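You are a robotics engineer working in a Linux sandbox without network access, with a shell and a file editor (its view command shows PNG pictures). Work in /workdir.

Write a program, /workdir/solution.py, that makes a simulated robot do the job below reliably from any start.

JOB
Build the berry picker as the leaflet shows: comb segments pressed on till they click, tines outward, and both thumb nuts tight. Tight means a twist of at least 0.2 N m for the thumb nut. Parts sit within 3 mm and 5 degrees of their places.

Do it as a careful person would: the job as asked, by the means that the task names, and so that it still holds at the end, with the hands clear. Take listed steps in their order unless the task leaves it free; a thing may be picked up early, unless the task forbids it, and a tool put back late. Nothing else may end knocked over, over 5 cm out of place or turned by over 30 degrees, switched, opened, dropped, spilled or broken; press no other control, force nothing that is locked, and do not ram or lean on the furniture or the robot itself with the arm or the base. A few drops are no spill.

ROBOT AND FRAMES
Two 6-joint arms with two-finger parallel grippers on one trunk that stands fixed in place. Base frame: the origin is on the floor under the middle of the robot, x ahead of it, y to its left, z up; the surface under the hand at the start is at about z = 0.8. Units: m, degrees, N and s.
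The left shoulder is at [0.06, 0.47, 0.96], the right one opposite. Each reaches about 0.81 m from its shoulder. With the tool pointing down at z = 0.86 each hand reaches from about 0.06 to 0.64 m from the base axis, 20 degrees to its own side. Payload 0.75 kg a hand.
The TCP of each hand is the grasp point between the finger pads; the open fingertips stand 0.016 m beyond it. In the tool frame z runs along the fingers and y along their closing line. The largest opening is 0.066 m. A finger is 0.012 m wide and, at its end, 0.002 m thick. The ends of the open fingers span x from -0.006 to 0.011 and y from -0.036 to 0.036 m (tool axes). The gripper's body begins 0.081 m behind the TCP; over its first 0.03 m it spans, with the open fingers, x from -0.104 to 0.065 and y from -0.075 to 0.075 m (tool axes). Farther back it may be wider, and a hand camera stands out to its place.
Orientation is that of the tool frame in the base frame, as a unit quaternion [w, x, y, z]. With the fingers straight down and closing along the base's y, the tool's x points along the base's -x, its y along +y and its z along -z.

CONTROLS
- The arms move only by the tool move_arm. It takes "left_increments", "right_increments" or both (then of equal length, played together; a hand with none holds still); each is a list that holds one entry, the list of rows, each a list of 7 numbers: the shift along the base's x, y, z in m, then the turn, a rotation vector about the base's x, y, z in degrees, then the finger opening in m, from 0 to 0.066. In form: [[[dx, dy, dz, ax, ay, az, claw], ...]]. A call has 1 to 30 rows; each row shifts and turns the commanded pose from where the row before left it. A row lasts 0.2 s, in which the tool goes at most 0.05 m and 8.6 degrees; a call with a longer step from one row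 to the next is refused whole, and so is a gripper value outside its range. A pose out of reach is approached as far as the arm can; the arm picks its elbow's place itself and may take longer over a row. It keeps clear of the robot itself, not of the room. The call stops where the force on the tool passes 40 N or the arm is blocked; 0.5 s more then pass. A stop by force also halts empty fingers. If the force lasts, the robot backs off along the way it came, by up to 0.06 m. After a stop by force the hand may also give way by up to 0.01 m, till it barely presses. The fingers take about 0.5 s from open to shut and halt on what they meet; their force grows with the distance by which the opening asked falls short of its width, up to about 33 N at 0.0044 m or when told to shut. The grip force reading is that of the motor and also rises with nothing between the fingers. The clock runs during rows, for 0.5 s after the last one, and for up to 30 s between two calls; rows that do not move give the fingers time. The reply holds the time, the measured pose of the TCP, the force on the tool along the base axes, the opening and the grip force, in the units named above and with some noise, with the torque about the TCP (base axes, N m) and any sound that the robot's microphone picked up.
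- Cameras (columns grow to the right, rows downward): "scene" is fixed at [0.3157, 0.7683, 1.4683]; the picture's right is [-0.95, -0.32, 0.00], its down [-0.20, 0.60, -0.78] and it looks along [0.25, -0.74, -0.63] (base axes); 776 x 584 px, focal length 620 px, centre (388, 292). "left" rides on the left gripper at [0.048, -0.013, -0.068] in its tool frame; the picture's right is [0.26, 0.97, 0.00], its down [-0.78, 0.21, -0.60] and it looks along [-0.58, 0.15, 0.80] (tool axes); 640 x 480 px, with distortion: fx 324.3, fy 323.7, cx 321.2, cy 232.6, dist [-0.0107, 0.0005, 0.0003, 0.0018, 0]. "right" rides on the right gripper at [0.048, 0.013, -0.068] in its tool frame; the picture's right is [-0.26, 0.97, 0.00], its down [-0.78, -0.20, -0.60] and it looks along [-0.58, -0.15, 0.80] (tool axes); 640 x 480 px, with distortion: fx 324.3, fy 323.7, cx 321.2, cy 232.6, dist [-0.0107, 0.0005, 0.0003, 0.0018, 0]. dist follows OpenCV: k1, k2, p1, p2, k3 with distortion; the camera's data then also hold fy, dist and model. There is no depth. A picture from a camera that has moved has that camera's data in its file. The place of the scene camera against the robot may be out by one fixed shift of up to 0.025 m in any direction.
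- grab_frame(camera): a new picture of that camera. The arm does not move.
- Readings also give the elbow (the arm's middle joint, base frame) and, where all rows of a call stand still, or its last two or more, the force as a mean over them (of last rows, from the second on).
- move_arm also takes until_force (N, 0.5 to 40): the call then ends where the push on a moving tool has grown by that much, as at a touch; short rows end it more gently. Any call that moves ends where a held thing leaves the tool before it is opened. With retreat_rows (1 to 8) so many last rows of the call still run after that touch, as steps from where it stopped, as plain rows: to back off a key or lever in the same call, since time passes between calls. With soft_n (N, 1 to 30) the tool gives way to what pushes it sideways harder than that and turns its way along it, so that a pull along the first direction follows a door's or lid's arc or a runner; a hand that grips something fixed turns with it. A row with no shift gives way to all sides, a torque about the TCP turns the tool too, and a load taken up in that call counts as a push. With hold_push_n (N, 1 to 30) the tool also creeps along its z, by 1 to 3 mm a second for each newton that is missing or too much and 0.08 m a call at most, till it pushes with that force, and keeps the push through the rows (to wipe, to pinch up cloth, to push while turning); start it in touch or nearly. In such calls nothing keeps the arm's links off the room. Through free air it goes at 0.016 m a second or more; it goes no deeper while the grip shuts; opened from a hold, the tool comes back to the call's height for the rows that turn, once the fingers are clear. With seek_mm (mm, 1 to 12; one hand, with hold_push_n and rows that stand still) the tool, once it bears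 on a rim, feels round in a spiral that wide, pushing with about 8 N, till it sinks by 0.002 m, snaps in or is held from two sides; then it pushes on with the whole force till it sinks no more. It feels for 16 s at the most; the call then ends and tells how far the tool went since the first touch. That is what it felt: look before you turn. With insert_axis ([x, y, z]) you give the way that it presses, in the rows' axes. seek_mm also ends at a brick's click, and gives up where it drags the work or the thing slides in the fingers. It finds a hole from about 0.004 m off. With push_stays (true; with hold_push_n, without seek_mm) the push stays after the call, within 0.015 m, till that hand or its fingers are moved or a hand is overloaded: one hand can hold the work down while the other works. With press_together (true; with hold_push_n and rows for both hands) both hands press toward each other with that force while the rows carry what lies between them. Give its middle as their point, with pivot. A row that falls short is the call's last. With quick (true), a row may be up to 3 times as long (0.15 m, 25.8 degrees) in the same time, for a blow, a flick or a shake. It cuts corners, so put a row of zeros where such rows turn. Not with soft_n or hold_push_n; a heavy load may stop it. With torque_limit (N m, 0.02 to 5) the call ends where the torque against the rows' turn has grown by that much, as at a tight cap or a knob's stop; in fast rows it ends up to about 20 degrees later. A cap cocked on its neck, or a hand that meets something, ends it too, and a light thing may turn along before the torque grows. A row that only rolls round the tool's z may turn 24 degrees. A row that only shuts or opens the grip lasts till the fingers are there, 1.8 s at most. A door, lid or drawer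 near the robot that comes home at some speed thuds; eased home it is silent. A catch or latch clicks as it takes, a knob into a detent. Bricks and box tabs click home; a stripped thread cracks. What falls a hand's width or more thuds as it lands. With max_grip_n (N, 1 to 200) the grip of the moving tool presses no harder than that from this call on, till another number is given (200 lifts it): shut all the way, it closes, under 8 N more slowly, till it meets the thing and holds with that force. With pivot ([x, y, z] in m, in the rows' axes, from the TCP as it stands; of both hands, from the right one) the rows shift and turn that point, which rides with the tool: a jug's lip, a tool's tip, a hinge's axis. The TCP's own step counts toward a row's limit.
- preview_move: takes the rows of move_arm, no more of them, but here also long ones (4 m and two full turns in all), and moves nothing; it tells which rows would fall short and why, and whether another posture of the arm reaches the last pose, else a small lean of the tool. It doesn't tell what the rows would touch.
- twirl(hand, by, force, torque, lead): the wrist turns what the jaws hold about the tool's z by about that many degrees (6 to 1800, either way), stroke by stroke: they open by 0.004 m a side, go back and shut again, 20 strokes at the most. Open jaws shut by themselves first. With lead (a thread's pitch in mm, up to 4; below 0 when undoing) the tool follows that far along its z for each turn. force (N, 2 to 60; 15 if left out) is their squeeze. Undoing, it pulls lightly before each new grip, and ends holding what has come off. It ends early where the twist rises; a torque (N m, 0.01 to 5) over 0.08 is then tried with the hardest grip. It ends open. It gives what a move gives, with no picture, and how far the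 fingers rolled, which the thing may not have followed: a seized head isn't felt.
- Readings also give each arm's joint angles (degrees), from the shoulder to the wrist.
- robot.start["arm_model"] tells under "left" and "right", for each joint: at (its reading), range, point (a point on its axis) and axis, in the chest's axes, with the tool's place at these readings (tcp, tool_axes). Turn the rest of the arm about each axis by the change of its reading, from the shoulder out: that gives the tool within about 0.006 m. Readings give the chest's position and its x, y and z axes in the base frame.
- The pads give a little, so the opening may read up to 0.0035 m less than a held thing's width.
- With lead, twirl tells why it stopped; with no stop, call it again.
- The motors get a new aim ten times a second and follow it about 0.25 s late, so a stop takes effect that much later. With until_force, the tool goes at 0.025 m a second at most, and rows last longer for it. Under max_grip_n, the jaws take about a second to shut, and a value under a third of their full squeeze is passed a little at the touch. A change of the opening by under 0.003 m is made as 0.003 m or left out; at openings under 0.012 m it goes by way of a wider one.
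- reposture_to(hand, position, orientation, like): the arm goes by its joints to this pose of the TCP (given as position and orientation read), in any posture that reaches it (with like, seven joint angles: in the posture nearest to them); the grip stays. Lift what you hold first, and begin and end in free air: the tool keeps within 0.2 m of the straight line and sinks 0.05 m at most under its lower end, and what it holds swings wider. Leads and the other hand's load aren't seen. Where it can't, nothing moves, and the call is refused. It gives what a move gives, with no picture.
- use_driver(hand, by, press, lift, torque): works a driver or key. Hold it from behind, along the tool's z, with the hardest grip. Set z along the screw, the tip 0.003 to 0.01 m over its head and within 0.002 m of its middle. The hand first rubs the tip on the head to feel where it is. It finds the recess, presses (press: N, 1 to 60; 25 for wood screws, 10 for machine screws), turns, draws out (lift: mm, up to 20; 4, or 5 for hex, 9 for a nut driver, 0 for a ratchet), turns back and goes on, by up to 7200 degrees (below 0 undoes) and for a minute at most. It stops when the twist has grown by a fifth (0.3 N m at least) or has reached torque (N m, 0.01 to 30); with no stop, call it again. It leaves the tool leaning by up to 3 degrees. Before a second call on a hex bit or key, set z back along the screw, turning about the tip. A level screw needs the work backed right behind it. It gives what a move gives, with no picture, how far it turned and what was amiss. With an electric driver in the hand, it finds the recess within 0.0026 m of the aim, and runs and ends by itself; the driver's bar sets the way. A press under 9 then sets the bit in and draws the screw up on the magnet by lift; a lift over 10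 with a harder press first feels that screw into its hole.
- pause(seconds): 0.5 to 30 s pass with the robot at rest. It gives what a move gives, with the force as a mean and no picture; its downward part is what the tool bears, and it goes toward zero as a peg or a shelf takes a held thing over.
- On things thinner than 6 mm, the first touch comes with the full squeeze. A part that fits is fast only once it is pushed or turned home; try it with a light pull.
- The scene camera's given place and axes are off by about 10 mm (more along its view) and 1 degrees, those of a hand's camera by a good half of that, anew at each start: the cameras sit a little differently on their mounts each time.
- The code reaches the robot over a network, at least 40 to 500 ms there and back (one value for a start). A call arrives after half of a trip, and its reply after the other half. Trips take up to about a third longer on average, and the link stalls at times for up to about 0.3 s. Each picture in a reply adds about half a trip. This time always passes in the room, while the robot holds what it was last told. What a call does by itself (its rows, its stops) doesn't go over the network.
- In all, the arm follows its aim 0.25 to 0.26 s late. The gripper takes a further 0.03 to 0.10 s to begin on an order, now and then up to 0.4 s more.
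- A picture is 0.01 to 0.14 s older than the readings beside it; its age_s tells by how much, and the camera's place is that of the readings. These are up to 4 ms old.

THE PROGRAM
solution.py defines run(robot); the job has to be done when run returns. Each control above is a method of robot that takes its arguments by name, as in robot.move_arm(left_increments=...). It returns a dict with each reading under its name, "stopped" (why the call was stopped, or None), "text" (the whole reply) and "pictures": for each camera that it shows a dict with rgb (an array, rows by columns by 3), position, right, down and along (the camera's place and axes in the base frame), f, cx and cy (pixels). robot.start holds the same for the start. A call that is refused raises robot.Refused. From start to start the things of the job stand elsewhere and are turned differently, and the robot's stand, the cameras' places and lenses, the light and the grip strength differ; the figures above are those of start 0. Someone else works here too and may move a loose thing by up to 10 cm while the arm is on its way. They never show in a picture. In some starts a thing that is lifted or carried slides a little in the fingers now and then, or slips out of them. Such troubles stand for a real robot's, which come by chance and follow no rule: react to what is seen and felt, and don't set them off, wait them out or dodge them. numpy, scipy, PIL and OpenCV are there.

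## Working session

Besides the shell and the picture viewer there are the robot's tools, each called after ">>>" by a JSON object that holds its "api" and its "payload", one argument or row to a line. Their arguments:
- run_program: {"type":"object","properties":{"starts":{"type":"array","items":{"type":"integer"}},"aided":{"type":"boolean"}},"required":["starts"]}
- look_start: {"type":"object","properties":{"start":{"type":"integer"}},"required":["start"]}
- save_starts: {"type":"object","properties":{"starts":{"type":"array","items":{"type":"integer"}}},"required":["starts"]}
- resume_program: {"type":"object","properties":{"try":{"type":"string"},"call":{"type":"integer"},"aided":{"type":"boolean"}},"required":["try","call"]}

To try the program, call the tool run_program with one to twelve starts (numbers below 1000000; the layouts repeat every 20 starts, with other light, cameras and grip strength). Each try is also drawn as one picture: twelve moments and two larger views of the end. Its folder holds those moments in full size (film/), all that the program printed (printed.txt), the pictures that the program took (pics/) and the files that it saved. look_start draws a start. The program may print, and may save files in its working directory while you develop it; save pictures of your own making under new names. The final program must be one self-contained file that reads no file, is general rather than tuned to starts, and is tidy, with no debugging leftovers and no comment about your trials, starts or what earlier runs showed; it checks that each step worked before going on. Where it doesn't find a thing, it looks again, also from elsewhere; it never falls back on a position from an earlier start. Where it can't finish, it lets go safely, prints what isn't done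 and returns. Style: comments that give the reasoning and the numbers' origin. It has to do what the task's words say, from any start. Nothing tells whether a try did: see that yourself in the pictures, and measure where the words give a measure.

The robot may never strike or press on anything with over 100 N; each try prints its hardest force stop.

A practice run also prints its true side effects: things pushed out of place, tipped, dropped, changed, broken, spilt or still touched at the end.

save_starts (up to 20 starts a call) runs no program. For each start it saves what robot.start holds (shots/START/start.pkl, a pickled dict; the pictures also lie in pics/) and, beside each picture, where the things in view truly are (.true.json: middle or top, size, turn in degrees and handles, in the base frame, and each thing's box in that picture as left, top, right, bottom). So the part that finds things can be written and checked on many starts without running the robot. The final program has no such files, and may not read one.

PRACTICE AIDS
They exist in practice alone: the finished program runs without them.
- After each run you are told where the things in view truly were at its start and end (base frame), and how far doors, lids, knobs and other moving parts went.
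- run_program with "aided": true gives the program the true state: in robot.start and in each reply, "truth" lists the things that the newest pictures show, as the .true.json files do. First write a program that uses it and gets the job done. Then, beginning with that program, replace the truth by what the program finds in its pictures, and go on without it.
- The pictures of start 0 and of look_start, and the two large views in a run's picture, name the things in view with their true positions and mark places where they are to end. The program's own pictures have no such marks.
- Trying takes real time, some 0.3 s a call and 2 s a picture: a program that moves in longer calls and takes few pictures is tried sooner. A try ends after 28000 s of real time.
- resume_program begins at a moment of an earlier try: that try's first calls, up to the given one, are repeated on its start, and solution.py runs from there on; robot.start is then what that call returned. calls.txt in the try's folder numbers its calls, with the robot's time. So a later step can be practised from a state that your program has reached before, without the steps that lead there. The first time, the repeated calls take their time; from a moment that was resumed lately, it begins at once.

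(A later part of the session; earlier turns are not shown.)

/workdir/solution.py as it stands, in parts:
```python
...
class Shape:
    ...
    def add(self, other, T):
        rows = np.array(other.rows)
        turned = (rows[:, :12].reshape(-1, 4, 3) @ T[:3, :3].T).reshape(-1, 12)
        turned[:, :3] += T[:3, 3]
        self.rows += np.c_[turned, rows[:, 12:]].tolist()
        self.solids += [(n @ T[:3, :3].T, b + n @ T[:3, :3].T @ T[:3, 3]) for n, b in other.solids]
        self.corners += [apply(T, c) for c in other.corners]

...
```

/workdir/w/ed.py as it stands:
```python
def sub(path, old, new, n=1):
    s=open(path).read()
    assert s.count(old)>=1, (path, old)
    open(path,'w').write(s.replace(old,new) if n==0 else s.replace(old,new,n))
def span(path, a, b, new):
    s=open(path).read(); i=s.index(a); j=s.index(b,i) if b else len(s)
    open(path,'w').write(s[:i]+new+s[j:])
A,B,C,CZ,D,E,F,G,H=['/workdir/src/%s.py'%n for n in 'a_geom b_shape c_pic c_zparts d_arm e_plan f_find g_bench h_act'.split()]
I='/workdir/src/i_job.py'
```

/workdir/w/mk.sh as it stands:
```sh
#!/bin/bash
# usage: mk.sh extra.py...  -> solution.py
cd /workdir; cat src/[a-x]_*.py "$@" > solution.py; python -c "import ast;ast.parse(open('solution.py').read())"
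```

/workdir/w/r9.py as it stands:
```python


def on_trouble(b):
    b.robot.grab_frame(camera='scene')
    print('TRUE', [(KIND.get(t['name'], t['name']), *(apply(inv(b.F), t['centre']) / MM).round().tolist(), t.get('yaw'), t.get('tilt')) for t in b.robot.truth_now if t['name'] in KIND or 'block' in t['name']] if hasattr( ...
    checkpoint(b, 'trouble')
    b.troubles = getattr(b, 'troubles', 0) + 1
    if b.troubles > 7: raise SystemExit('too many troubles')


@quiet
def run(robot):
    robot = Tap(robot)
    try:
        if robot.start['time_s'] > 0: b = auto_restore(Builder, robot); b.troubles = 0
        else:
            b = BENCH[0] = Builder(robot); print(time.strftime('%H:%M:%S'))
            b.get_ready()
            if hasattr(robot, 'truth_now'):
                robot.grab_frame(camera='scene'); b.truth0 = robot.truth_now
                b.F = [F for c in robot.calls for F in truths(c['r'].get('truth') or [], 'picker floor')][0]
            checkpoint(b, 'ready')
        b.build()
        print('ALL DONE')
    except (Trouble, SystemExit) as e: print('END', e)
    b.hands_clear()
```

>>> {"api": "run_program", "payload": {
  "starts": [100,101,102,103,104,105,106,107,108,110,112,114],
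  "aided": true
}}

```text
start 100: the program ran to its end; ended at 202 s after 73 calls; force stops 0; side effects: none; picture: runs/035_start100/film.png
truly, at the start (base frame, m): clamp bar middle [0.485, -0.265, 0.829], turned -90.0 degrees; picker side middle [0.555, 0.285, 0.852], turned -90.0 degrees; picker side middle [0.555, 0.225, 0.852], turned -90.0 degrees; picker back middle [0.605, -0.245, 0.852], turned -90.0 degrees; berry gate middle [0.555, -0.245, 0.847], turned -90.0 degrees; handle plate middle [0.376, -0.284, 0.84], turned -143.0 degrees; comb segment middle [0.368, 0.363, 0.824], turned 119.0 degrees; comb segment middle [0.375, -0.052, 0.824], turned -13.0 degrees; comb segment middle [0.403, 0.235, 0.824], turned 78.0 degrees; comb segment middle [0.464, 0.13, 0.824], turned -113.0 degrees; comb segment middle [0.347, 0.122, 0.824], turned 79.0 degrees; thumb nut middle [0.295, -0.163, 0.823], turned -102.0 degrees; thumb nut middle [0.521, -0.095, 0.823], turned -1.0 degrees; back wall block middle [0.58, -0.245, 0.824], turned -90.0 degrees; picker floor middle [0.475, 0.005, 0.862], turned -90.0 degrees; picker work board middle [0.495, 0.005, 0.807], turned -90.0 degrees
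truly, at the end (base frame, m): clamp bar middle [0.485, -0.265, 0.829], turned -90.0 degrees; picker side middle [0.555, 0.285, 0.852], turned -90.0 degrees; picker side middle [0.513, 0.08, 0.846], turned -111.0 degrees; picker back middle [0.605, -0.245, 0.852], turned -90.0 degrees; berry gate middle [0.555, -0.245, 0.847], turned -90.0 degrees; handle plate middle [0.376, -0.284, 0.84], turned -143.0 degrees; comb segment middle [0.497, 0.362, 0.824], turned 112.0 degrees; comb segment middle [0.368, 0.363, 0.824], turned 119.0 degrees; comb segment middle [0.429, -0.115, 0.824], turned 89.0 degrees; comb segment middle [0.403, 0.235, 0.824], turned 78.0 degrees; comb segment middle [0.465, 0.13, 0.824], turned -112.0 degrees; comb segment middle [0.347, 0.122, 0.824], turned 79.0 degrees; thumb nut middle [0.295, -0.163, 0.823], turned -102.0 degrees; thumb nut middle [0.521, -0.095, 0.823], turned -1.0 degrees; picker floor middle [0.475, 0.005, 0.862], turned -90.0 degrees; picker work board middle [0.495, 0.005, 0.807], turned -90.0 degrees
    on_trouble(self)
    ^^^^^^^^^^
NameError: name 'on_trouble' is not defined

start 101: the program ran to its end; ended at 246 s after 112 calls; force stops 0; side effects: none; picture: runs/035_start101/film.png
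truly, at the start (base frame, m): clamp bar middle [0.485, -0.365, 0.829], turned -90.0 degrees; picker side middle [0.555, 0.185, 0.852], turned -90.0 degrees; picker side middle [0.555, 0.125, 0.852], turned -90.0 degrees; picker back middle [0.605, -0.345, 0.852], turned -90.0 degrees; berry gate middle [0.555, -0.345, 0.847], turned -90.0 degrees; handle plate middle [0.385, -0.375, 0.84], turned -90.0 degrees; comb segment middle [0.394, 0.257, 0.824], turned -90.0 degrees; comb segment middle [0.394, 0.209, 0.824], turned -90.0 degrees; comb segment middle [0.344, -0.07, 0.824], turned -107.0 degrees; comb segment middle [0.488, 0.05, 0.824], turned 174.0 degrees; comb segment middle [0.397, 0.117, 0.824], turned 6.0 degrees; comb segment middle [0.394, 0.017, 0.824], turned -90.0 degrees; thumb nut middle [0.325, -0.188, 0.823], turned -140.0 degrees; thumb nut middle [0.356, -0.134, 0.823], turned 16.0 degrees; picker floor middle [0.475, -0.095, 0.862], turned -90.0 degrees; picker work board middle [0.495, -0.095, 0.807], turned -90.0 degrees
truly, at the end (base frame, m): clamp bar middle [0.485, -0.365, 0.829], turned -90.0 degrees; picker side middle [0.343, 0.114, 0.846], turned 10.0 degrees; picker side middle [0.555, 0.125, 0.852], turned -90.0 degrees; picker back middle [0.605, -0.345, 0.852], turned -90.0 degrees; berry gate middle [0.555, -0.345, 0.847], turned -90.0 degrees; handle plate middle [0.385, -0.375, 0.84], turned -90.0 degrees; comb segment middle [0.394, 0.257, 0.824], turned -90.0 degrees; comb segment middle [0.394, 0.209, 0.824], turned -90.0 degrees; comb segment middle [0.487, -0.199, 0.824], turned 91.0 degrees; comb segment middle [0.487, 0.052, 0.824], turned -109.0 degrees; comb segment middle [0.397, 0.117, 0.824], turned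 6.0 degrees; comb segment middle [0.394, 0.017, 0.824], turned -90.0 degrees; thumb nut middle [0.325, -0.188, 0.823], turned -140.0 degrees; thumb nut middle [0.39, -0.2, 0.823], turned -13.0 degrees; side wall block middle [0.565, 0.155, 0.824], turned 0.0 degrees; picker floor middle [0.475, -0.095, 0.862], turned -90.0 degrees
    on_trouble(self)
    ^^^^^^^^^^
NameError: name 'on_trouble' is not defined

start 102: the program ran to its end; ended at 189 s after 73 calls; force stops 0; side effects: none; picture: runs/035_start102/film.png
truly, at the start (base frame, m): clamp bar middle [0.435, -0.315, 0.829], turned -90.0 degrees; picker side middle [0.505, 0.235, 0.852], turned -90.0 degrees; picker side middle [0.505, 0.175, 0.852], turned -90.0 degrees; picker back middle [0.555, -0.295, 0.852], turned -90.0 degrees; berry gate middle [0.505, -0.295, 0.847], turned -90.0 degrees; handle plate middle [0.314, -0.358, 0.84], turned -156.0 degrees; comb segment middle [0.397, 0.311, 0.824], turned 80.0 degrees; comb segment middle [0.501, 0.104, 0.824], turned 58.0 degrees; comb segment middle [0.345, 0.211, 0.824], turned -90.0 degrees; comb segment middle [0.288, 0.166, 0.824], turned -84.0 degrees; comb segment middle [0.345, 0.115, 0.824], turned -90.0 degrees; comb segment middle [0.288, -0.161, 0.824], turned -89.0 degrees; thumb nut middle [0.282, -0.089, 0.823], turned -2.0 degrees; thumb nut middle [0.25, 0.032, 0.823], turned -71.0 degrees; back wall block middle [0.53, -0.295, 0.824], turned -90.0 degrees; picker floor middle [0.425, -0.045, 0.862], turned -90.0 degrees
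truly, at the end (base frame, m): clamp bar middle [0.435, -0.315, 0.829], turned -90.0 degrees; picker side middle [0.505, 0.235, 0.852], turned -90.0 degrees; picker side middle [0.505, 0.175, 0.852], turned -90.0 degrees; picker back middle [0.555, -0.295, 0.852], turned -90.0 degrees; berry gate middle [0.505, -0.295, 0.847], turned -90.0 degrees; handle plate middle [0.314, -0.358, 0.84], turned -156.0 degrees; comb segment middle [0.397, 0.311, 0.824], turned 80.0 degrees; comb segment middle [0.501, 0.104, 0.824], turned 58.0 degrees; comb segment middle [0.345, 0.211, 0.824], turned -90.0 degrees; comb segment middle [0.288, 0.166, 0.824], turned -84.0 degrees; comb segment middle [0.343, 0.115, 0.824], turned -90.0 degrees; comb segment middle [0.288, -0.161, 0.824], turned -89.0 degrees; thumb nut middle [0.385, -0.165, 0.823], turned 168.0 degrees; thumb nut middle [0.25, 0.032, 0.823], turned -71.0 degrees; picker floor middle [0.425, -0.045, 0.862], turned -90.0 degrees; picker work board middle [0.445, -0.045, 0.807], turned -90.0 degrees
    on_trouble(self)
    ^^^^^^^^^^
NameError: name 'on_trouble' is not defined

start 103: the program ran to its end; ended at 199 s after 92 calls; force stops 0; side effects: none; picture: runs/035_start103/film.png
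truly, at the start (base frame, m): clamp bar middle [0.435, -0.315, 0.829], turned -90.0 degrees; picker side middle [0.505, 0.235, 0.852], turned -90.0 degrees; picker side middle [0.505, 0.175, 0.852], turned -90.0 degrees; picker back middle [0.555, -0.295, 0.852], turned -90.0 degrees; berry gate middle [0.505, -0.295, 0.847], turned -90.0 degrees; handle plate middle [0.319, -0.319, 0.84], turned -54.0 degrees; comb segment middle [0.285, 0.296, 0.824], turned -101.0 degrees; comb segment middle [0.331, -0.007, 0.824], turned 9.0 degrees; comb segment middle [0.345, 0.211, 0.824], turned -90.0 degrees; comb segment middle [0.4, 0.305, 0.824], turned -73.0 degrees; comb segment middle [0.472, 0.082, 0.824], turned 77.0 degrees; comb segment middle [0.286, -0.175, 0.824], turned 82.0 degrees; thumb nut middle [0.452, -0.166, 0.823], turned -62.0 degrees; thumb nut middle [0.278, 0.022, 0.823], turned 128.0 degrees; picker floor middle [0.425, -0.045, 0.862], turned -90.0 degrees; picker work board middle [0.445, -0.045, 0.807], turned -90.0 degrees
truly, at the end (base frame, m): clamp bar middle [0.435, -0.315, 0.829], turned -90.0 degrees; picker side middle [0.51, 0.268, 0.835], turned 90.0 degrees; picker side middle [0.505, 0.175, 0.852], turned -90.0 degrees; picker back middle [0.555, -0.295, 0.852], turned -90.0 degrees; berry gate middle [0.505, -0.295, 0.847], turned -90.0 degrees; handle plate middle [0.319, -0.319, 0.84], turned -54.0 degrees; comb segment middle [0.285, 0.296, 0.824], turned -101.0 degrees; comb segment middle [0.38, 0.113, 0.824], turned -171.0 degrees; comb segment middle [0.345, 0.211, 0.824], turned -90.0 degrees; comb segment middle [0.4, 0.305, 0.824], turned -73.0 degrees; comb segment middle [0.472, 0.082, 0.824], turned 77.0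 degrees; comb segment middle [0.286, -0.175, 0.824], turned 82.0 degrees; thumb nut middle [0.452, -0.166, 0.823], turned -62.0 degrees; thumb nut middle [0.326, 0.089, 0.823], turned 101.0 degrees; picker floor middle [0.425, -0.045, 0.862], turned -90.0 degrees; picker work board middle [0.445, -0.045, 0.807], turned -90.0 degrees
    on_trouble(self)
    ^^^^^^^^^^
NameError: name 'on_trouble' is not defined

start 104: the program ran to its end; ended at 304 s after 162 calls; force stops 0; side effects: none; picture: runs/035_start104/film.png
truly, at the start (base frame, m): clamp bar middle [0.426, -0.256, 0.829], turned 78.0 degrees; picker side middle [0.505, 0.235, 0.852], turned -90.0 degrees; picker side middle [0.505, 0.175, 0.852], turned -90.0 degrees; picker back middle [0.555, -0.295, 0.852], turned -90.0 degrees; berry gate middle [0.505, -0.295, 0.847], turned -90.0 degrees; handle plate middle [0.335, -0.325, 0.84], turned -90.0 degrees; comb segment middle [0.386, 0.304, 0.824], turned -79.0 degrees; comb segment middle [0.345, 0.259, 0.824], turned -90.0 degrees; comb segment middle [0.495, 0.066, 0.824], turned 98.0 degrees; comb segment middle [0.254, 0.27, 0.824], turned -173.0 degrees; comb segment middle [0.345, 0.115, 0.824], turned -90.0 degrees; comb segment middle [0.38, 0.069, 0.824], turned 78.0 degrees; thumb nut middle [0.317, 0.022, 0.823], turned -180.0 degrees; thumb nut middle [0.247, -0.21, 0.823], turned 138.0 degrees; picker floor middle [0.425, -0.045, 0.862], turned -90.0 degrees; side wall block middle [0.515, 0.205, 0.824], turned 0.0 degrees
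truly, at the end (base frame, m): clamp bar middle [0.426, -0.256, 0.829], turned 78.0 degrees; picker side middle [0.424, -0.107, 0.856], turned -91.0 degrees; picker side middle [0.426, 0.015, 0.856], turned -90.0 degrees; picker back middle [0.554, -0.295, 0.852], turned -90.0 degrees; berry gate middle [0.466, -0.272, 0.829], turned -100.0 degrees; handle plate middle [0.335, -0.325, 0.84], turned -90.0 degrees; comb segment middle [0.386, 0.304, 0.824], turned -79.0 degrees; comb segment middle [0.495, 0.066, 0.824], turned 98.0 degrees; comb segment middle [0.254, 0.27, 0.824], turned -173.0 degrees; comb segment middle [0.345, 0.115, 0.824], turned -90.0 degrees; comb segment middle [0.38, 0.069, 0.824], turned 78.0 degrees; thumb nut middle [0.325, 0.177, 0.823], turned 170.0 degrees; thumb nut middle [0.247, -0.21, 0.823], turned 138.0 degrees; picker floor middle [0.425, -0.046, 0.862], turned -90.0 degrees; picker work board middle [0.445, -0.045, 0.807], turned -90.0 degrees; side wall block middle [0.515, 0.206, 0.824], turned 0.0 degrees
    on_trouble(self)
    ^^^^^^^^^^
NameError: name 'on_trouble' is not defined

start 105: the program ran to its end; ended at 219 s after 77 calls; force stops 0; side effects: none; picture: runs/035_start105/film.png
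truly, at the start (base frame, m): clamp bar middle [0.526, -0.411, 0.829], turned 117.0 degrees; picker side middle [0.605, 0.185, 0.852], turned -90.0 degrees; picker side middle [0.605, 0.125, 0.852], turned -90.0 degrees; picker back middle [0.655, -0.345, 0.852], turned -90.0 degrees; berry gate middle [0.605, -0.345, 0.847], turned -90.0 degrees; handle plate middle [0.395, -0.295, 0.84], turned 94.0 degrees; comb segment middle [0.462, 0.308, 0.809], turned -87.0 degrees; comb segment middle [0.414, 0.109, 0.824], turned -90.0 degrees; comb segment middle [0.361, 0.253, 0.824], turned -29.0 degrees; comb segment middle [0.37, -0.086, 0.824], turned -25.0 degrees; comb segment middle [0.506, 0.209, 0.824], turned -165.0 degrees; comb segment middle [0.445, 0.017, 0.824], turned -90.0 degrees; thumb nut middle [0.51, -0.252, 0.823], turned 137.0 degrees; thumb nut middle [0.524, 0.049, 0.823], turned 77.0 degrees; picker floor middle [0.525, -0.095, 0.862], turned -90.0 degrees; picker work board middle [0.545, -0.095, 0.807], turned -90.0 degrees
truly, at the end (base frame, m): picker side middle [0.605, 0.185, 0.852], turned -90.0 degrees; picker side middle [0.605, 0.125, 0.852], turned -90.0 degrees; picker back middle [0.655, -0.345, 0.852], turned -90.0 degrees; berry gate middle [0.605, -0.345, 0.847], turned -90.0 degrees; handle plate middle [0.395, -0.295, 0.84], turned 94.0 degrees; comb segment middle [0.462, 0.308, 0.809], turned -87.0 degrees; comb segment middle [0.414, 0.109, 0.824], turned -90.0 degrees; comb segment middle [0.361, 0.253, 0.824], turned -29.0 degrees; comb segment middle [0.369, -0.087, 0.824], turned -25.0 degrees; comb segment middle [0.506, 0.209, 0.824], turned -165.0 degrees; comb segment middle [0.444, 0.017, 0.824], turned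 -90.0 degrees; thumb nut middle [0.524, 0.049, 0.823], turned 77.0 degrees; picker floor middle [0.525, -0.095, 0.862], turned -90.0 degrees; picker work board middle [0.545, -0.095, 0.807], turned -90.0 degrees; side wall block middle [0.615, 0.155, 0.824], turned 0.0 degrees; back wall block middle [0.63, -0.345, 0.824], turned -90.0 degrees
    on_trouble(self)
    ^^^^^^^^^^
NameError: name 'on_trouble' is not defined

start 106: the program ran to its end; ended at 163 s after 71 calls; force stops 0; side effects: none; picture: runs/035_start106/film.png
truly, at the start (base frame, m): clamp bar middle [0.435, -0.215, 0.829], turned -90.0 degrees; picker side middle [0.505, 0.335, 0.852], turned -90.0 degrees; picker side middle [0.505, 0.275, 0.852], turned -90.0 degrees; picker back middle [0.555, -0.195, 0.852], turned -90.0 degrees; berry gate middle [0.505, -0.195, 0.847], turned -90.0 degrees; handle plate middle [0.317, -0.272, 0.84], turned -179.0 degrees; comb segment middle [0.345, 0.407, 0.824], turned -90.0 degrees; comb segment middle [0.345, 0.359, 0.824], turned -90.0 degrees; comb segment middle [0.345, 0.311, 0.824], turned -90.0 degrees; comb segment middle [0.342, 0.264, 0.824], turned -104.0 degrees; comb segment middle [0.359, 0.178, 0.824], turned -139.0 degrees; comb segment middle [0.268, 0.065, 0.824], turned 29.0 degrees; thumb nut middle [0.322, -0.076, 0.823], turned 169.0 degrees; thumb nut middle [0.462, -0.097, 0.823], turned 142.0 degrees; picker floor middle [0.425, 0.055, 0.862], turned -90.0 degrees; picker work board middle [0.445, 0.055, 0.807], turned -90.0 degrees
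truly, at the end (base frame, m): clamp bar middle [0.435, -0.215, 0.829], turned -90.0 degrees; picker side middle [0.503, 0.319, 0.864], turned -89.0 degrees; picker side middle [0.505, 0.275, 0.852], turned -90.0 degrees; picker back middle [0.555, -0.195, 0.852], turned -90.0 degrees; berry gate middle [0.505, -0.195, 0.847], turned -90.0 degrees; handle plate middle [0.317, -0.272, 0.84], turned -179.0 degrees; comb segment middle [0.345, 0.407, 0.824], turned -90.0 degrees; comb segment middle [0.345, 0.359, 0.824], turned -90.0 degrees; comb segment middle [0.345, 0.311, 0.824], turned -90.0 degrees; comb segment middle [0.342, 0.264, 0.824], turned -104.0 degrees; comb segment middle [0.359, 0.178, 0.824], turned -139.0 degrees; comb segment middle [0.454, 0.206, 0.824], turned 90.0 degrees; thumb nut middle [0.322, -0.076, 0.823], turned 169.0 degrees; thumb nut middle [0.462, -0.097, 0.823], turned 142.0 degrees; picker floor middle [0.425, 0.055, 0.862], turned -90.0 degrees; picker work board middle [0.445, 0.055, 0.807], turned -90.0 degrees
    on_trouble(self)
    ^^^^^^^^^^
NameError: name 'on_trouble' is not defined

start 107: the program ran to its end; ended at 294 s after 141 calls; force stops 0; side effects: none; picture: runs/035_start107/film.png
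truly, at the start (base frame, m): clamp bar middle [0.444, -0.353, 0.822], turned -104.0 degrees; picker side middle [0.505, 0.285, 0.852], turned -90.0 degrees; picker side middle [0.505, 0.225, 0.852], turned -90.0 degrees; picker back middle [0.555, -0.245, 0.852], turned -90.0 degrees; berry gate middle [0.505, -0.245, 0.847], turned -90.0 degrees; handle plate middle [0.336, -0.295, 0.84], turned 88.0 degrees; comb segment middle [0.38, 0.375, 0.824], turned -113.0 degrees; comb segment middle [0.302, 0.319, 0.824], turned 87.0 degrees; comb segment middle [0.393, 0.252, 0.824], turned 21.0 degrees; comb segment middle [0.477, 0.137, 0.824], turned 48.0 degrees; comb segment middle [0.289, 0.205, 0.824], turned -78.0 degrees; comb segment middle [0.31, 0.114, 0.824], turned -146.0 degrees; thumb nut middle [0.337, -0.187, 0.823], turned 14.0 degrees; thumb nut middle [0.258, 0.012, 0.823], turned -90.0 degrees; picker floor middle [0.425, 0.005, 0.862], turned -90.0 degrees; picker work board middle [0.445, 0.005, 0.807], turned -90.0 degrees
truly, at the end (base frame, m): clamp bar middle [0.444, -0.353, 0.822], turned -105.0 degrees; picker side middle [0.427, -0.055, 0.856], turned -89.0 degrees; picker side middle [0.424, 0.067, 0.856], turned -88.0 degrees; picker back middle [0.555, -0.245, 0.852], turned -90.0 degrees; berry gate middle [0.504, -0.245, 0.847], turned -90.0 degrees; handle plate middle [0.336, -0.295, 0.84], turned 88.0 degrees; comb segment middle [0.38, 0.375, 0.824], turned -113.0 degrees; comb segment middle [0.302, 0.319, 0.824], turned 87.0 degrees; comb segment middle [0.393, 0.252, 0.824], turned 21.0 degrees; comb segment middle [0.477, 0.137, 0.824], turned 48.0 degrees; comb segment middle [0.289, 0.205, 0.824], turned -78.0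 degrees; comb segment middle [0.31, 0.114, 0.824], turned -146.0 degrees; thumb nut middle [0.337, -0.187, 0.823], turned 14.0 degrees; thumb nut middle [0.258, 0.012, 0.823], turned -91.0 degrees; back wall block middle [0.53, -0.245, 0.824], turned -90.0 degrees; picker work board middle [0.445, 0.005, 0.807], turned -90.0 degrees
    on_trouble(self)
    ^^^^^^^^^^
NameError: name 'on_trouble' is not defined

start 108: the program ran to its end; ended at 136 s after 50 calls; force stops 0; side effects: none; picture: runs/035_start108/film.png
truly, at the start (base frame, m): clamp bar middle [0.425, -0.362, 0.829], turned 78.0 degrees; picker side middle [0.505, 0.235, 0.852], turned -90.0 degrees; picker side middle [0.505, 0.175, 0.852], turned -90.0 degrees; picker back middle [0.555, -0.295, 0.852], turned -90.0 degrees; berry gate middle [0.505, -0.295, 0.847], turned -90.0 degrees; handle plate middle [0.321, -0.363, 0.84], turned -85.0 degrees; comb segment middle [0.345, 0.307, 0.824], turned -90.0 degrees; comb segment middle [0.345, 0.259, 0.824], turned -90.0 degrees; comb segment middle [0.292, 0.044, 0.824], turned 84.0 degrees; comb segment middle [0.302, 0.155, 0.824], turned 130.0 degrees; comb segment middle [0.459, 0.112, 0.824], turned 89.0 degrees; comb segment middle [0.44, 0.07, 0.824], turned -88.0 degrees; thumb nut middle [0.346, -0.217, 0.823], turned -59.0 degrees; picker floor middle [0.425, -0.045, 0.862], turned -90.0 degrees; picker work board middle [0.445, -0.045, 0.807], turned -90.0 degrees; back wall block middle [0.53, -0.295, 0.824], turned -90.0 degrees
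truly, at the end (base frame, m): clamp bar middle [0.425, -0.362, 0.829], turned 78.0 degrees; picker side middle [0.505, 0.235, 0.852], turned -90.0 degrees; picker side middle [0.505, 0.175, 0.852], turned -90.0 degrees; picker back middle [0.555, -0.295, 0.852], turned -90.0 degrees; berry gate middle [0.505, -0.295, 0.847], turned -90.0 degrees; handle plate middle [0.321, -0.363, 0.84], turned -85.0 degrees; comb segment middle [0.345, 0.307, 0.824], turned -90.0 degrees; comb segment middle [0.345, 0.259, 0.824], turned -90.0 degrees; comb segment middle [0.293, 0.045, 0.824], turned 84.0 degrees; comb segment middle [0.302, 0.155, 0.824], turned 130.0 degrees; comb segment middle [0.459, 0.112, 0.824], turned 89.0 degrees; comb segment middle [0.44, 0.07, 0.824], turned -88.0 degrees; thumb nut middle [0.346, -0.217, 0.823], turned -59.0 degrees; thumb nut middle [0.259, -0.199, 0.823], turned 73.0 degrees; picker floor middle [0.425, -0.045, 0.862], turned -90.0 degrees; picker work board middle [0.445, -0.045, 0.807], turned -90.0 degrees
    on_trouble(self)
    ^^^^^^^^^^
NameError: name 'on_trouble' is not defined

start 110: the program ran to its end; ended at 124 s after 46 calls; force stops 0; side effects: none; picture: runs/035_start110/film.png
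truly, at the start (base frame, m): clamp bar middle [0.485, -0.265, 0.829], turned -90.0 degrees; picker side middle [0.555, 0.285, 0.852], turned -90.0 degrees; picker side middle [0.555, 0.225, 0.852], turned -90.0 degrees; picker back middle [0.605, -0.245, 0.852], turned -90.0 degrees; berry gate middle [0.555, -0.245, 0.847], turned -90.0 degrees; handle plate middle [0.363, -0.366, 0.84], turned 165.0 degrees; comb segment middle [0.392, 0.26, 0.824], turned -70.0 degrees; comb segment middle [0.394, 0.309, 0.824], turned -90.0 degrees; comb segment middle [0.331, 0.065, 0.824], turned -72.0 degrees; comb segment middle [0.394, 0.213, 0.824], turned -90.0 degrees; comb segment middle [0.499, -0.094, 0.824], turned -77.0 degrees; comb segment middle [0.48, 0.149, 0.824], turned -4.0 degrees; thumb nut middle [0.312, -0.195, 0.823], turned 60.0 degrees; thumb nut middle [0.375, -0.02, 0.823], turned 140.0 degrees; picker floor middle [0.475, 0.005, 0.862], turned -90.0 degrees; picker work board middle [0.495, 0.005, 0.807], turned -90.0 degrees
truly, at the end (base frame, m): clamp bar middle [0.485, -0.265, 0.829], turned -90.0 degrees; picker side middle [0.555, 0.285, 0.852], turned -90.0 degrees; picker side middle [0.555, 0.225, 0.852], turned -90.0 degrees; picker back middle [0.605, -0.245, 0.852], turned -90.0 degrees; berry gate middle [0.555, -0.245, 0.847], turned -90.0 degrees; handle plate middle [0.363, -0.366, 0.84], turned 165.0 degrees; comb segment middle [0.392, 0.26, 0.824], turned -70.0 degrees; comb segment middle [0.394, 0.309, 0.824], turned -90.0 degrees; comb segment middle [0.331, 0.065, 0.824], turned -72.0 degrees; comb segment middle [0.394, 0.213, 0.824], turned -90.0 degrees; comb segment middle [0.499, -0.094, 0.824], turned -77.0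 degrees; comb segment middle [0.48, 0.149, 0.824], turned -4.0 degrees; thumb nut middle [0.312, -0.195, 0.823], turned 60.0 degrees; thumb nut middle [0.356, -0.091, 0.823], turned 138.0 degrees; picker floor middle [0.475, 0.005, 0.862], turned -90.0 degrees; picker work board middle [0.495, 0.005, 0.807], turned -90.0 degrees
    on_trouble(self)
    ^^^^^^^^^^
NameError: name 'on_trouble' is not defined

start 112: the program ran to its end; ended at 176 s after 70 calls; force stops 0; side effects: none; picture: runs/035_start112/film.png
truly, at the start (base frame, m): clamp bar middle [0.477, -0.217, 0.829], turned -77.0 degrees; picker side middle [0.555, 0.235, 0.852], turned -90.0 degrees; picker side middle [0.555, 0.175, 0.852], turned -90.0 degrees; picker back middle [0.605, -0.295, 0.852], turned -90.0 degrees; berry gate middle [0.555, -0.295, 0.847], turned -90.0 degrees; handle plate middle [0.419, -0.421, 0.84], turned -50.0 degrees; comb segment middle [0.542, 0.323, 0.824], turned 115.0 degrees; comb segment middle [0.395, 0.259, 0.824], turned -90.0 degrees; comb segment middle [0.395, 0.211, 0.824], turned -90.0 degrees; comb segment middle [0.343, 0.154, 0.824], turned -60.0 degrees; comb segment middle [0.454, 0.124, 0.824], turned -99.0 degrees; comb segment middle [0.395, 0.067, 0.824], turned -90.0 degrees; thumb nut middle [0.329, -0.139, 0.823], turned -128.0 degrees; thumb nut middle [0.361, -0.013, 0.823], turned 78.0 degrees; picker floor middle [0.475, -0.045, 0.862], turned -90.0 degrees; back wall block middle [0.58, -0.295, 0.824], turned -90.0 degrees
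truly, at the end (base frame, m): clamp bar middle [0.477, -0.217, 0.829], turned -77.0 degrees; picker side middle [0.552, 0.236, 0.852], turned -90.0 degrees; picker side middle [0.555, 0.176, 0.852], turned -90.0 degrees; picker back middle [0.605, -0.295, 0.852], turned -90.0 degrees; berry gate middle [0.555, -0.295, 0.847], turned -90.0 degrees; handle plate middle [0.419, -0.421, 0.84], turned -50.0 degrees; comb segment middle [0.542, 0.323, 0.824], turned 115.0 degrees; comb segment middle [0.395, 0.259, 0.824], turned -90.0 degrees; comb segment middle [0.395, 0.211, 0.824], turned -90.0 degrees; comb segment middle [0.343, 0.154, 0.824], turned -60.0 degrees; comb segment middle [0.454, 0.124, 0.824], turned -99.0 degrees; comb segment middle [0.395, 0.067, 0.824], turned -90.0 degrees; thumb nut middle [0.329, -0.139, 0.823], turned -128.0 degrees; thumb nut middle [0.39, -0.149, 0.823], turned -130.0 degrees; side wall block middle [0.565, 0.205, 0.824], turned 0.0 degrees; picker floor middle [0.475, -0.045, 0.862], turned -90.0 degrees
    on_trouble(self)
    ^^^^^^^^^^
NameError: name 'on_trouble' is not defined

start 114: the program ran to its end; ended at 143 s after 51 calls; force stops 0; side effects: none; picture: runs/035_start114/film.png
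truly, at the start (base frame, m): clamp bar middle [0.472, -0.346, 0.829], turned -85.0 degrees; picker side middle [0.555, 0.135, 0.852], turned -90.0 degrees; picker side middle [0.555, 0.075, 0.852], turned -90.0 degrees; picker back middle [0.605, -0.395, 0.852], turned -90.0 degrees; berry gate middle [0.555, -0.395, 0.847], turned -90.0 degrees; handle plate middle [0.432, -0.523, 0.84], turned 173.0 degrees; comb segment middle [0.454, 0.22, 0.824], turned 125.0 degrees; comb segment middle [0.315, 0.119, 0.824], turned 1.0 degrees; comb segment middle [0.394, 0.111, 0.824], turned -90.0 degrees; comb segment middle [0.445, -0.052, 0.824], turned 91.0 degrees; comb segment middle [0.394, 0.015, 0.824], turned -90.0 degrees; comb segment middle [0.348, -0.171, 0.824], turned -8.0 degrees; thumb nut middle [0.3, -0.254, 0.823], turned -22.0 degrees; thumb nut middle [0.32, -0.385, 0.823], turned -74.0 degrees; picker floor middle [0.475, -0.145, 0.862], turned -90.0 degrees; picker work board middle [0.495, -0.145, 0.807], turned -90.0 degrees
truly, at the end (base frame, m): clamp bar middle [0.472, -0.346, 0.829], turned -85.0 degrees; picker side middle [0.555, 0.135, 0.852], turned -90.0 degrees; picker side middle [0.555, 0.075, 0.852], turned -90.0 degrees; picker back middle [0.605, -0.395, 0.852], turned -90.0 degrees; berry gate middle [0.555, -0.395, 0.847], turned -90.0 degrees; handle plate middle [0.432, -0.523, 0.84], turned 173.0 degrees; comb segment middle [0.454, 0.22, 0.824], turned 125.0 degrees; comb segment middle [0.315, 0.119, 0.824], turned 1.0 degrees; comb segment middle [0.394, 0.111, 0.824], turned -90.0 degrees; comb segment middle [0.445, -0.052, 0.824], turned 91.0 degrees; comb segment middle [0.394, 0.015, 0.824], turned -90.0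 degrees; comb segment middle [0.346, -0.173, 0.824], turned -7.0 degrees; thumb nut middle [0.3, -0.254, 0.823], turned -22.0 degrees; picker floor middle [0.475, -0.145, 0.862], turned -90.0 degrees; picker work board middle [0.495, -0.145, 0.807], turned -90.0 degrees; grow bag rim middle [0.479, 0.436, 0.993]
    on_trouble(self)
    ^^^^^^^^^^
NameError: name 'on_trouble' is not defined
```

```bash
cd /workdir/w && python - <<'E'
from ed import *
s=open('r9.py').read(); i=s.index('@quiet')
open('dev.py','a').write(s[:i]); open('r9.py','w').write('\n\n'+s[i:])
open('names.py','w').write('''import symtable,builtins,sys
src=open(sys.argv[1]).read();top=symtable.symtable(src,'s','exec')
known={s.get_name() for s in top.get_symbols() if s.is_assigned() or s.is_imported() or s.is_namespace()}|set(dir(builtins));used=set()
def walk(t):
    for s in t.get_symbols():
        if s.is_referenced() and (s.is_global() or t is top):
            used.add(s.get_name())
            if s.get_name() not in known: print('UNDEFINED',s.get_name(),t.get_name())
        if len(sys.argv)>2 and t.get_type()=='function' and s.is_local() and not s.is_referenced() and s.get_name() not in('_','self','.0') and not any(s.get_name() in c.get_identifiers() for c in t.get_children()): print('unused',s.get_name(),t.get_name())
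    for c in t.get_children(): walk(c)
walk(top)
if len(sys.argv)>2: print('unused globals',known-set(dir(builtins))-used)
''')
E
echo 'python w/names.py solution.py' >> mk.sh; ./mk.sh w/dev.py w/r13.py; grep -h -A3 "DROPPED" ../runs/035_*/log.txt | grep Trying | sort | uniq -c
```

```text
      4 Trying again: the comb has slipped out of the fingers
      2 Trying again: the gate has slipped out of the fingers
      4 Trying again: the side has slipped out of the fingers
```

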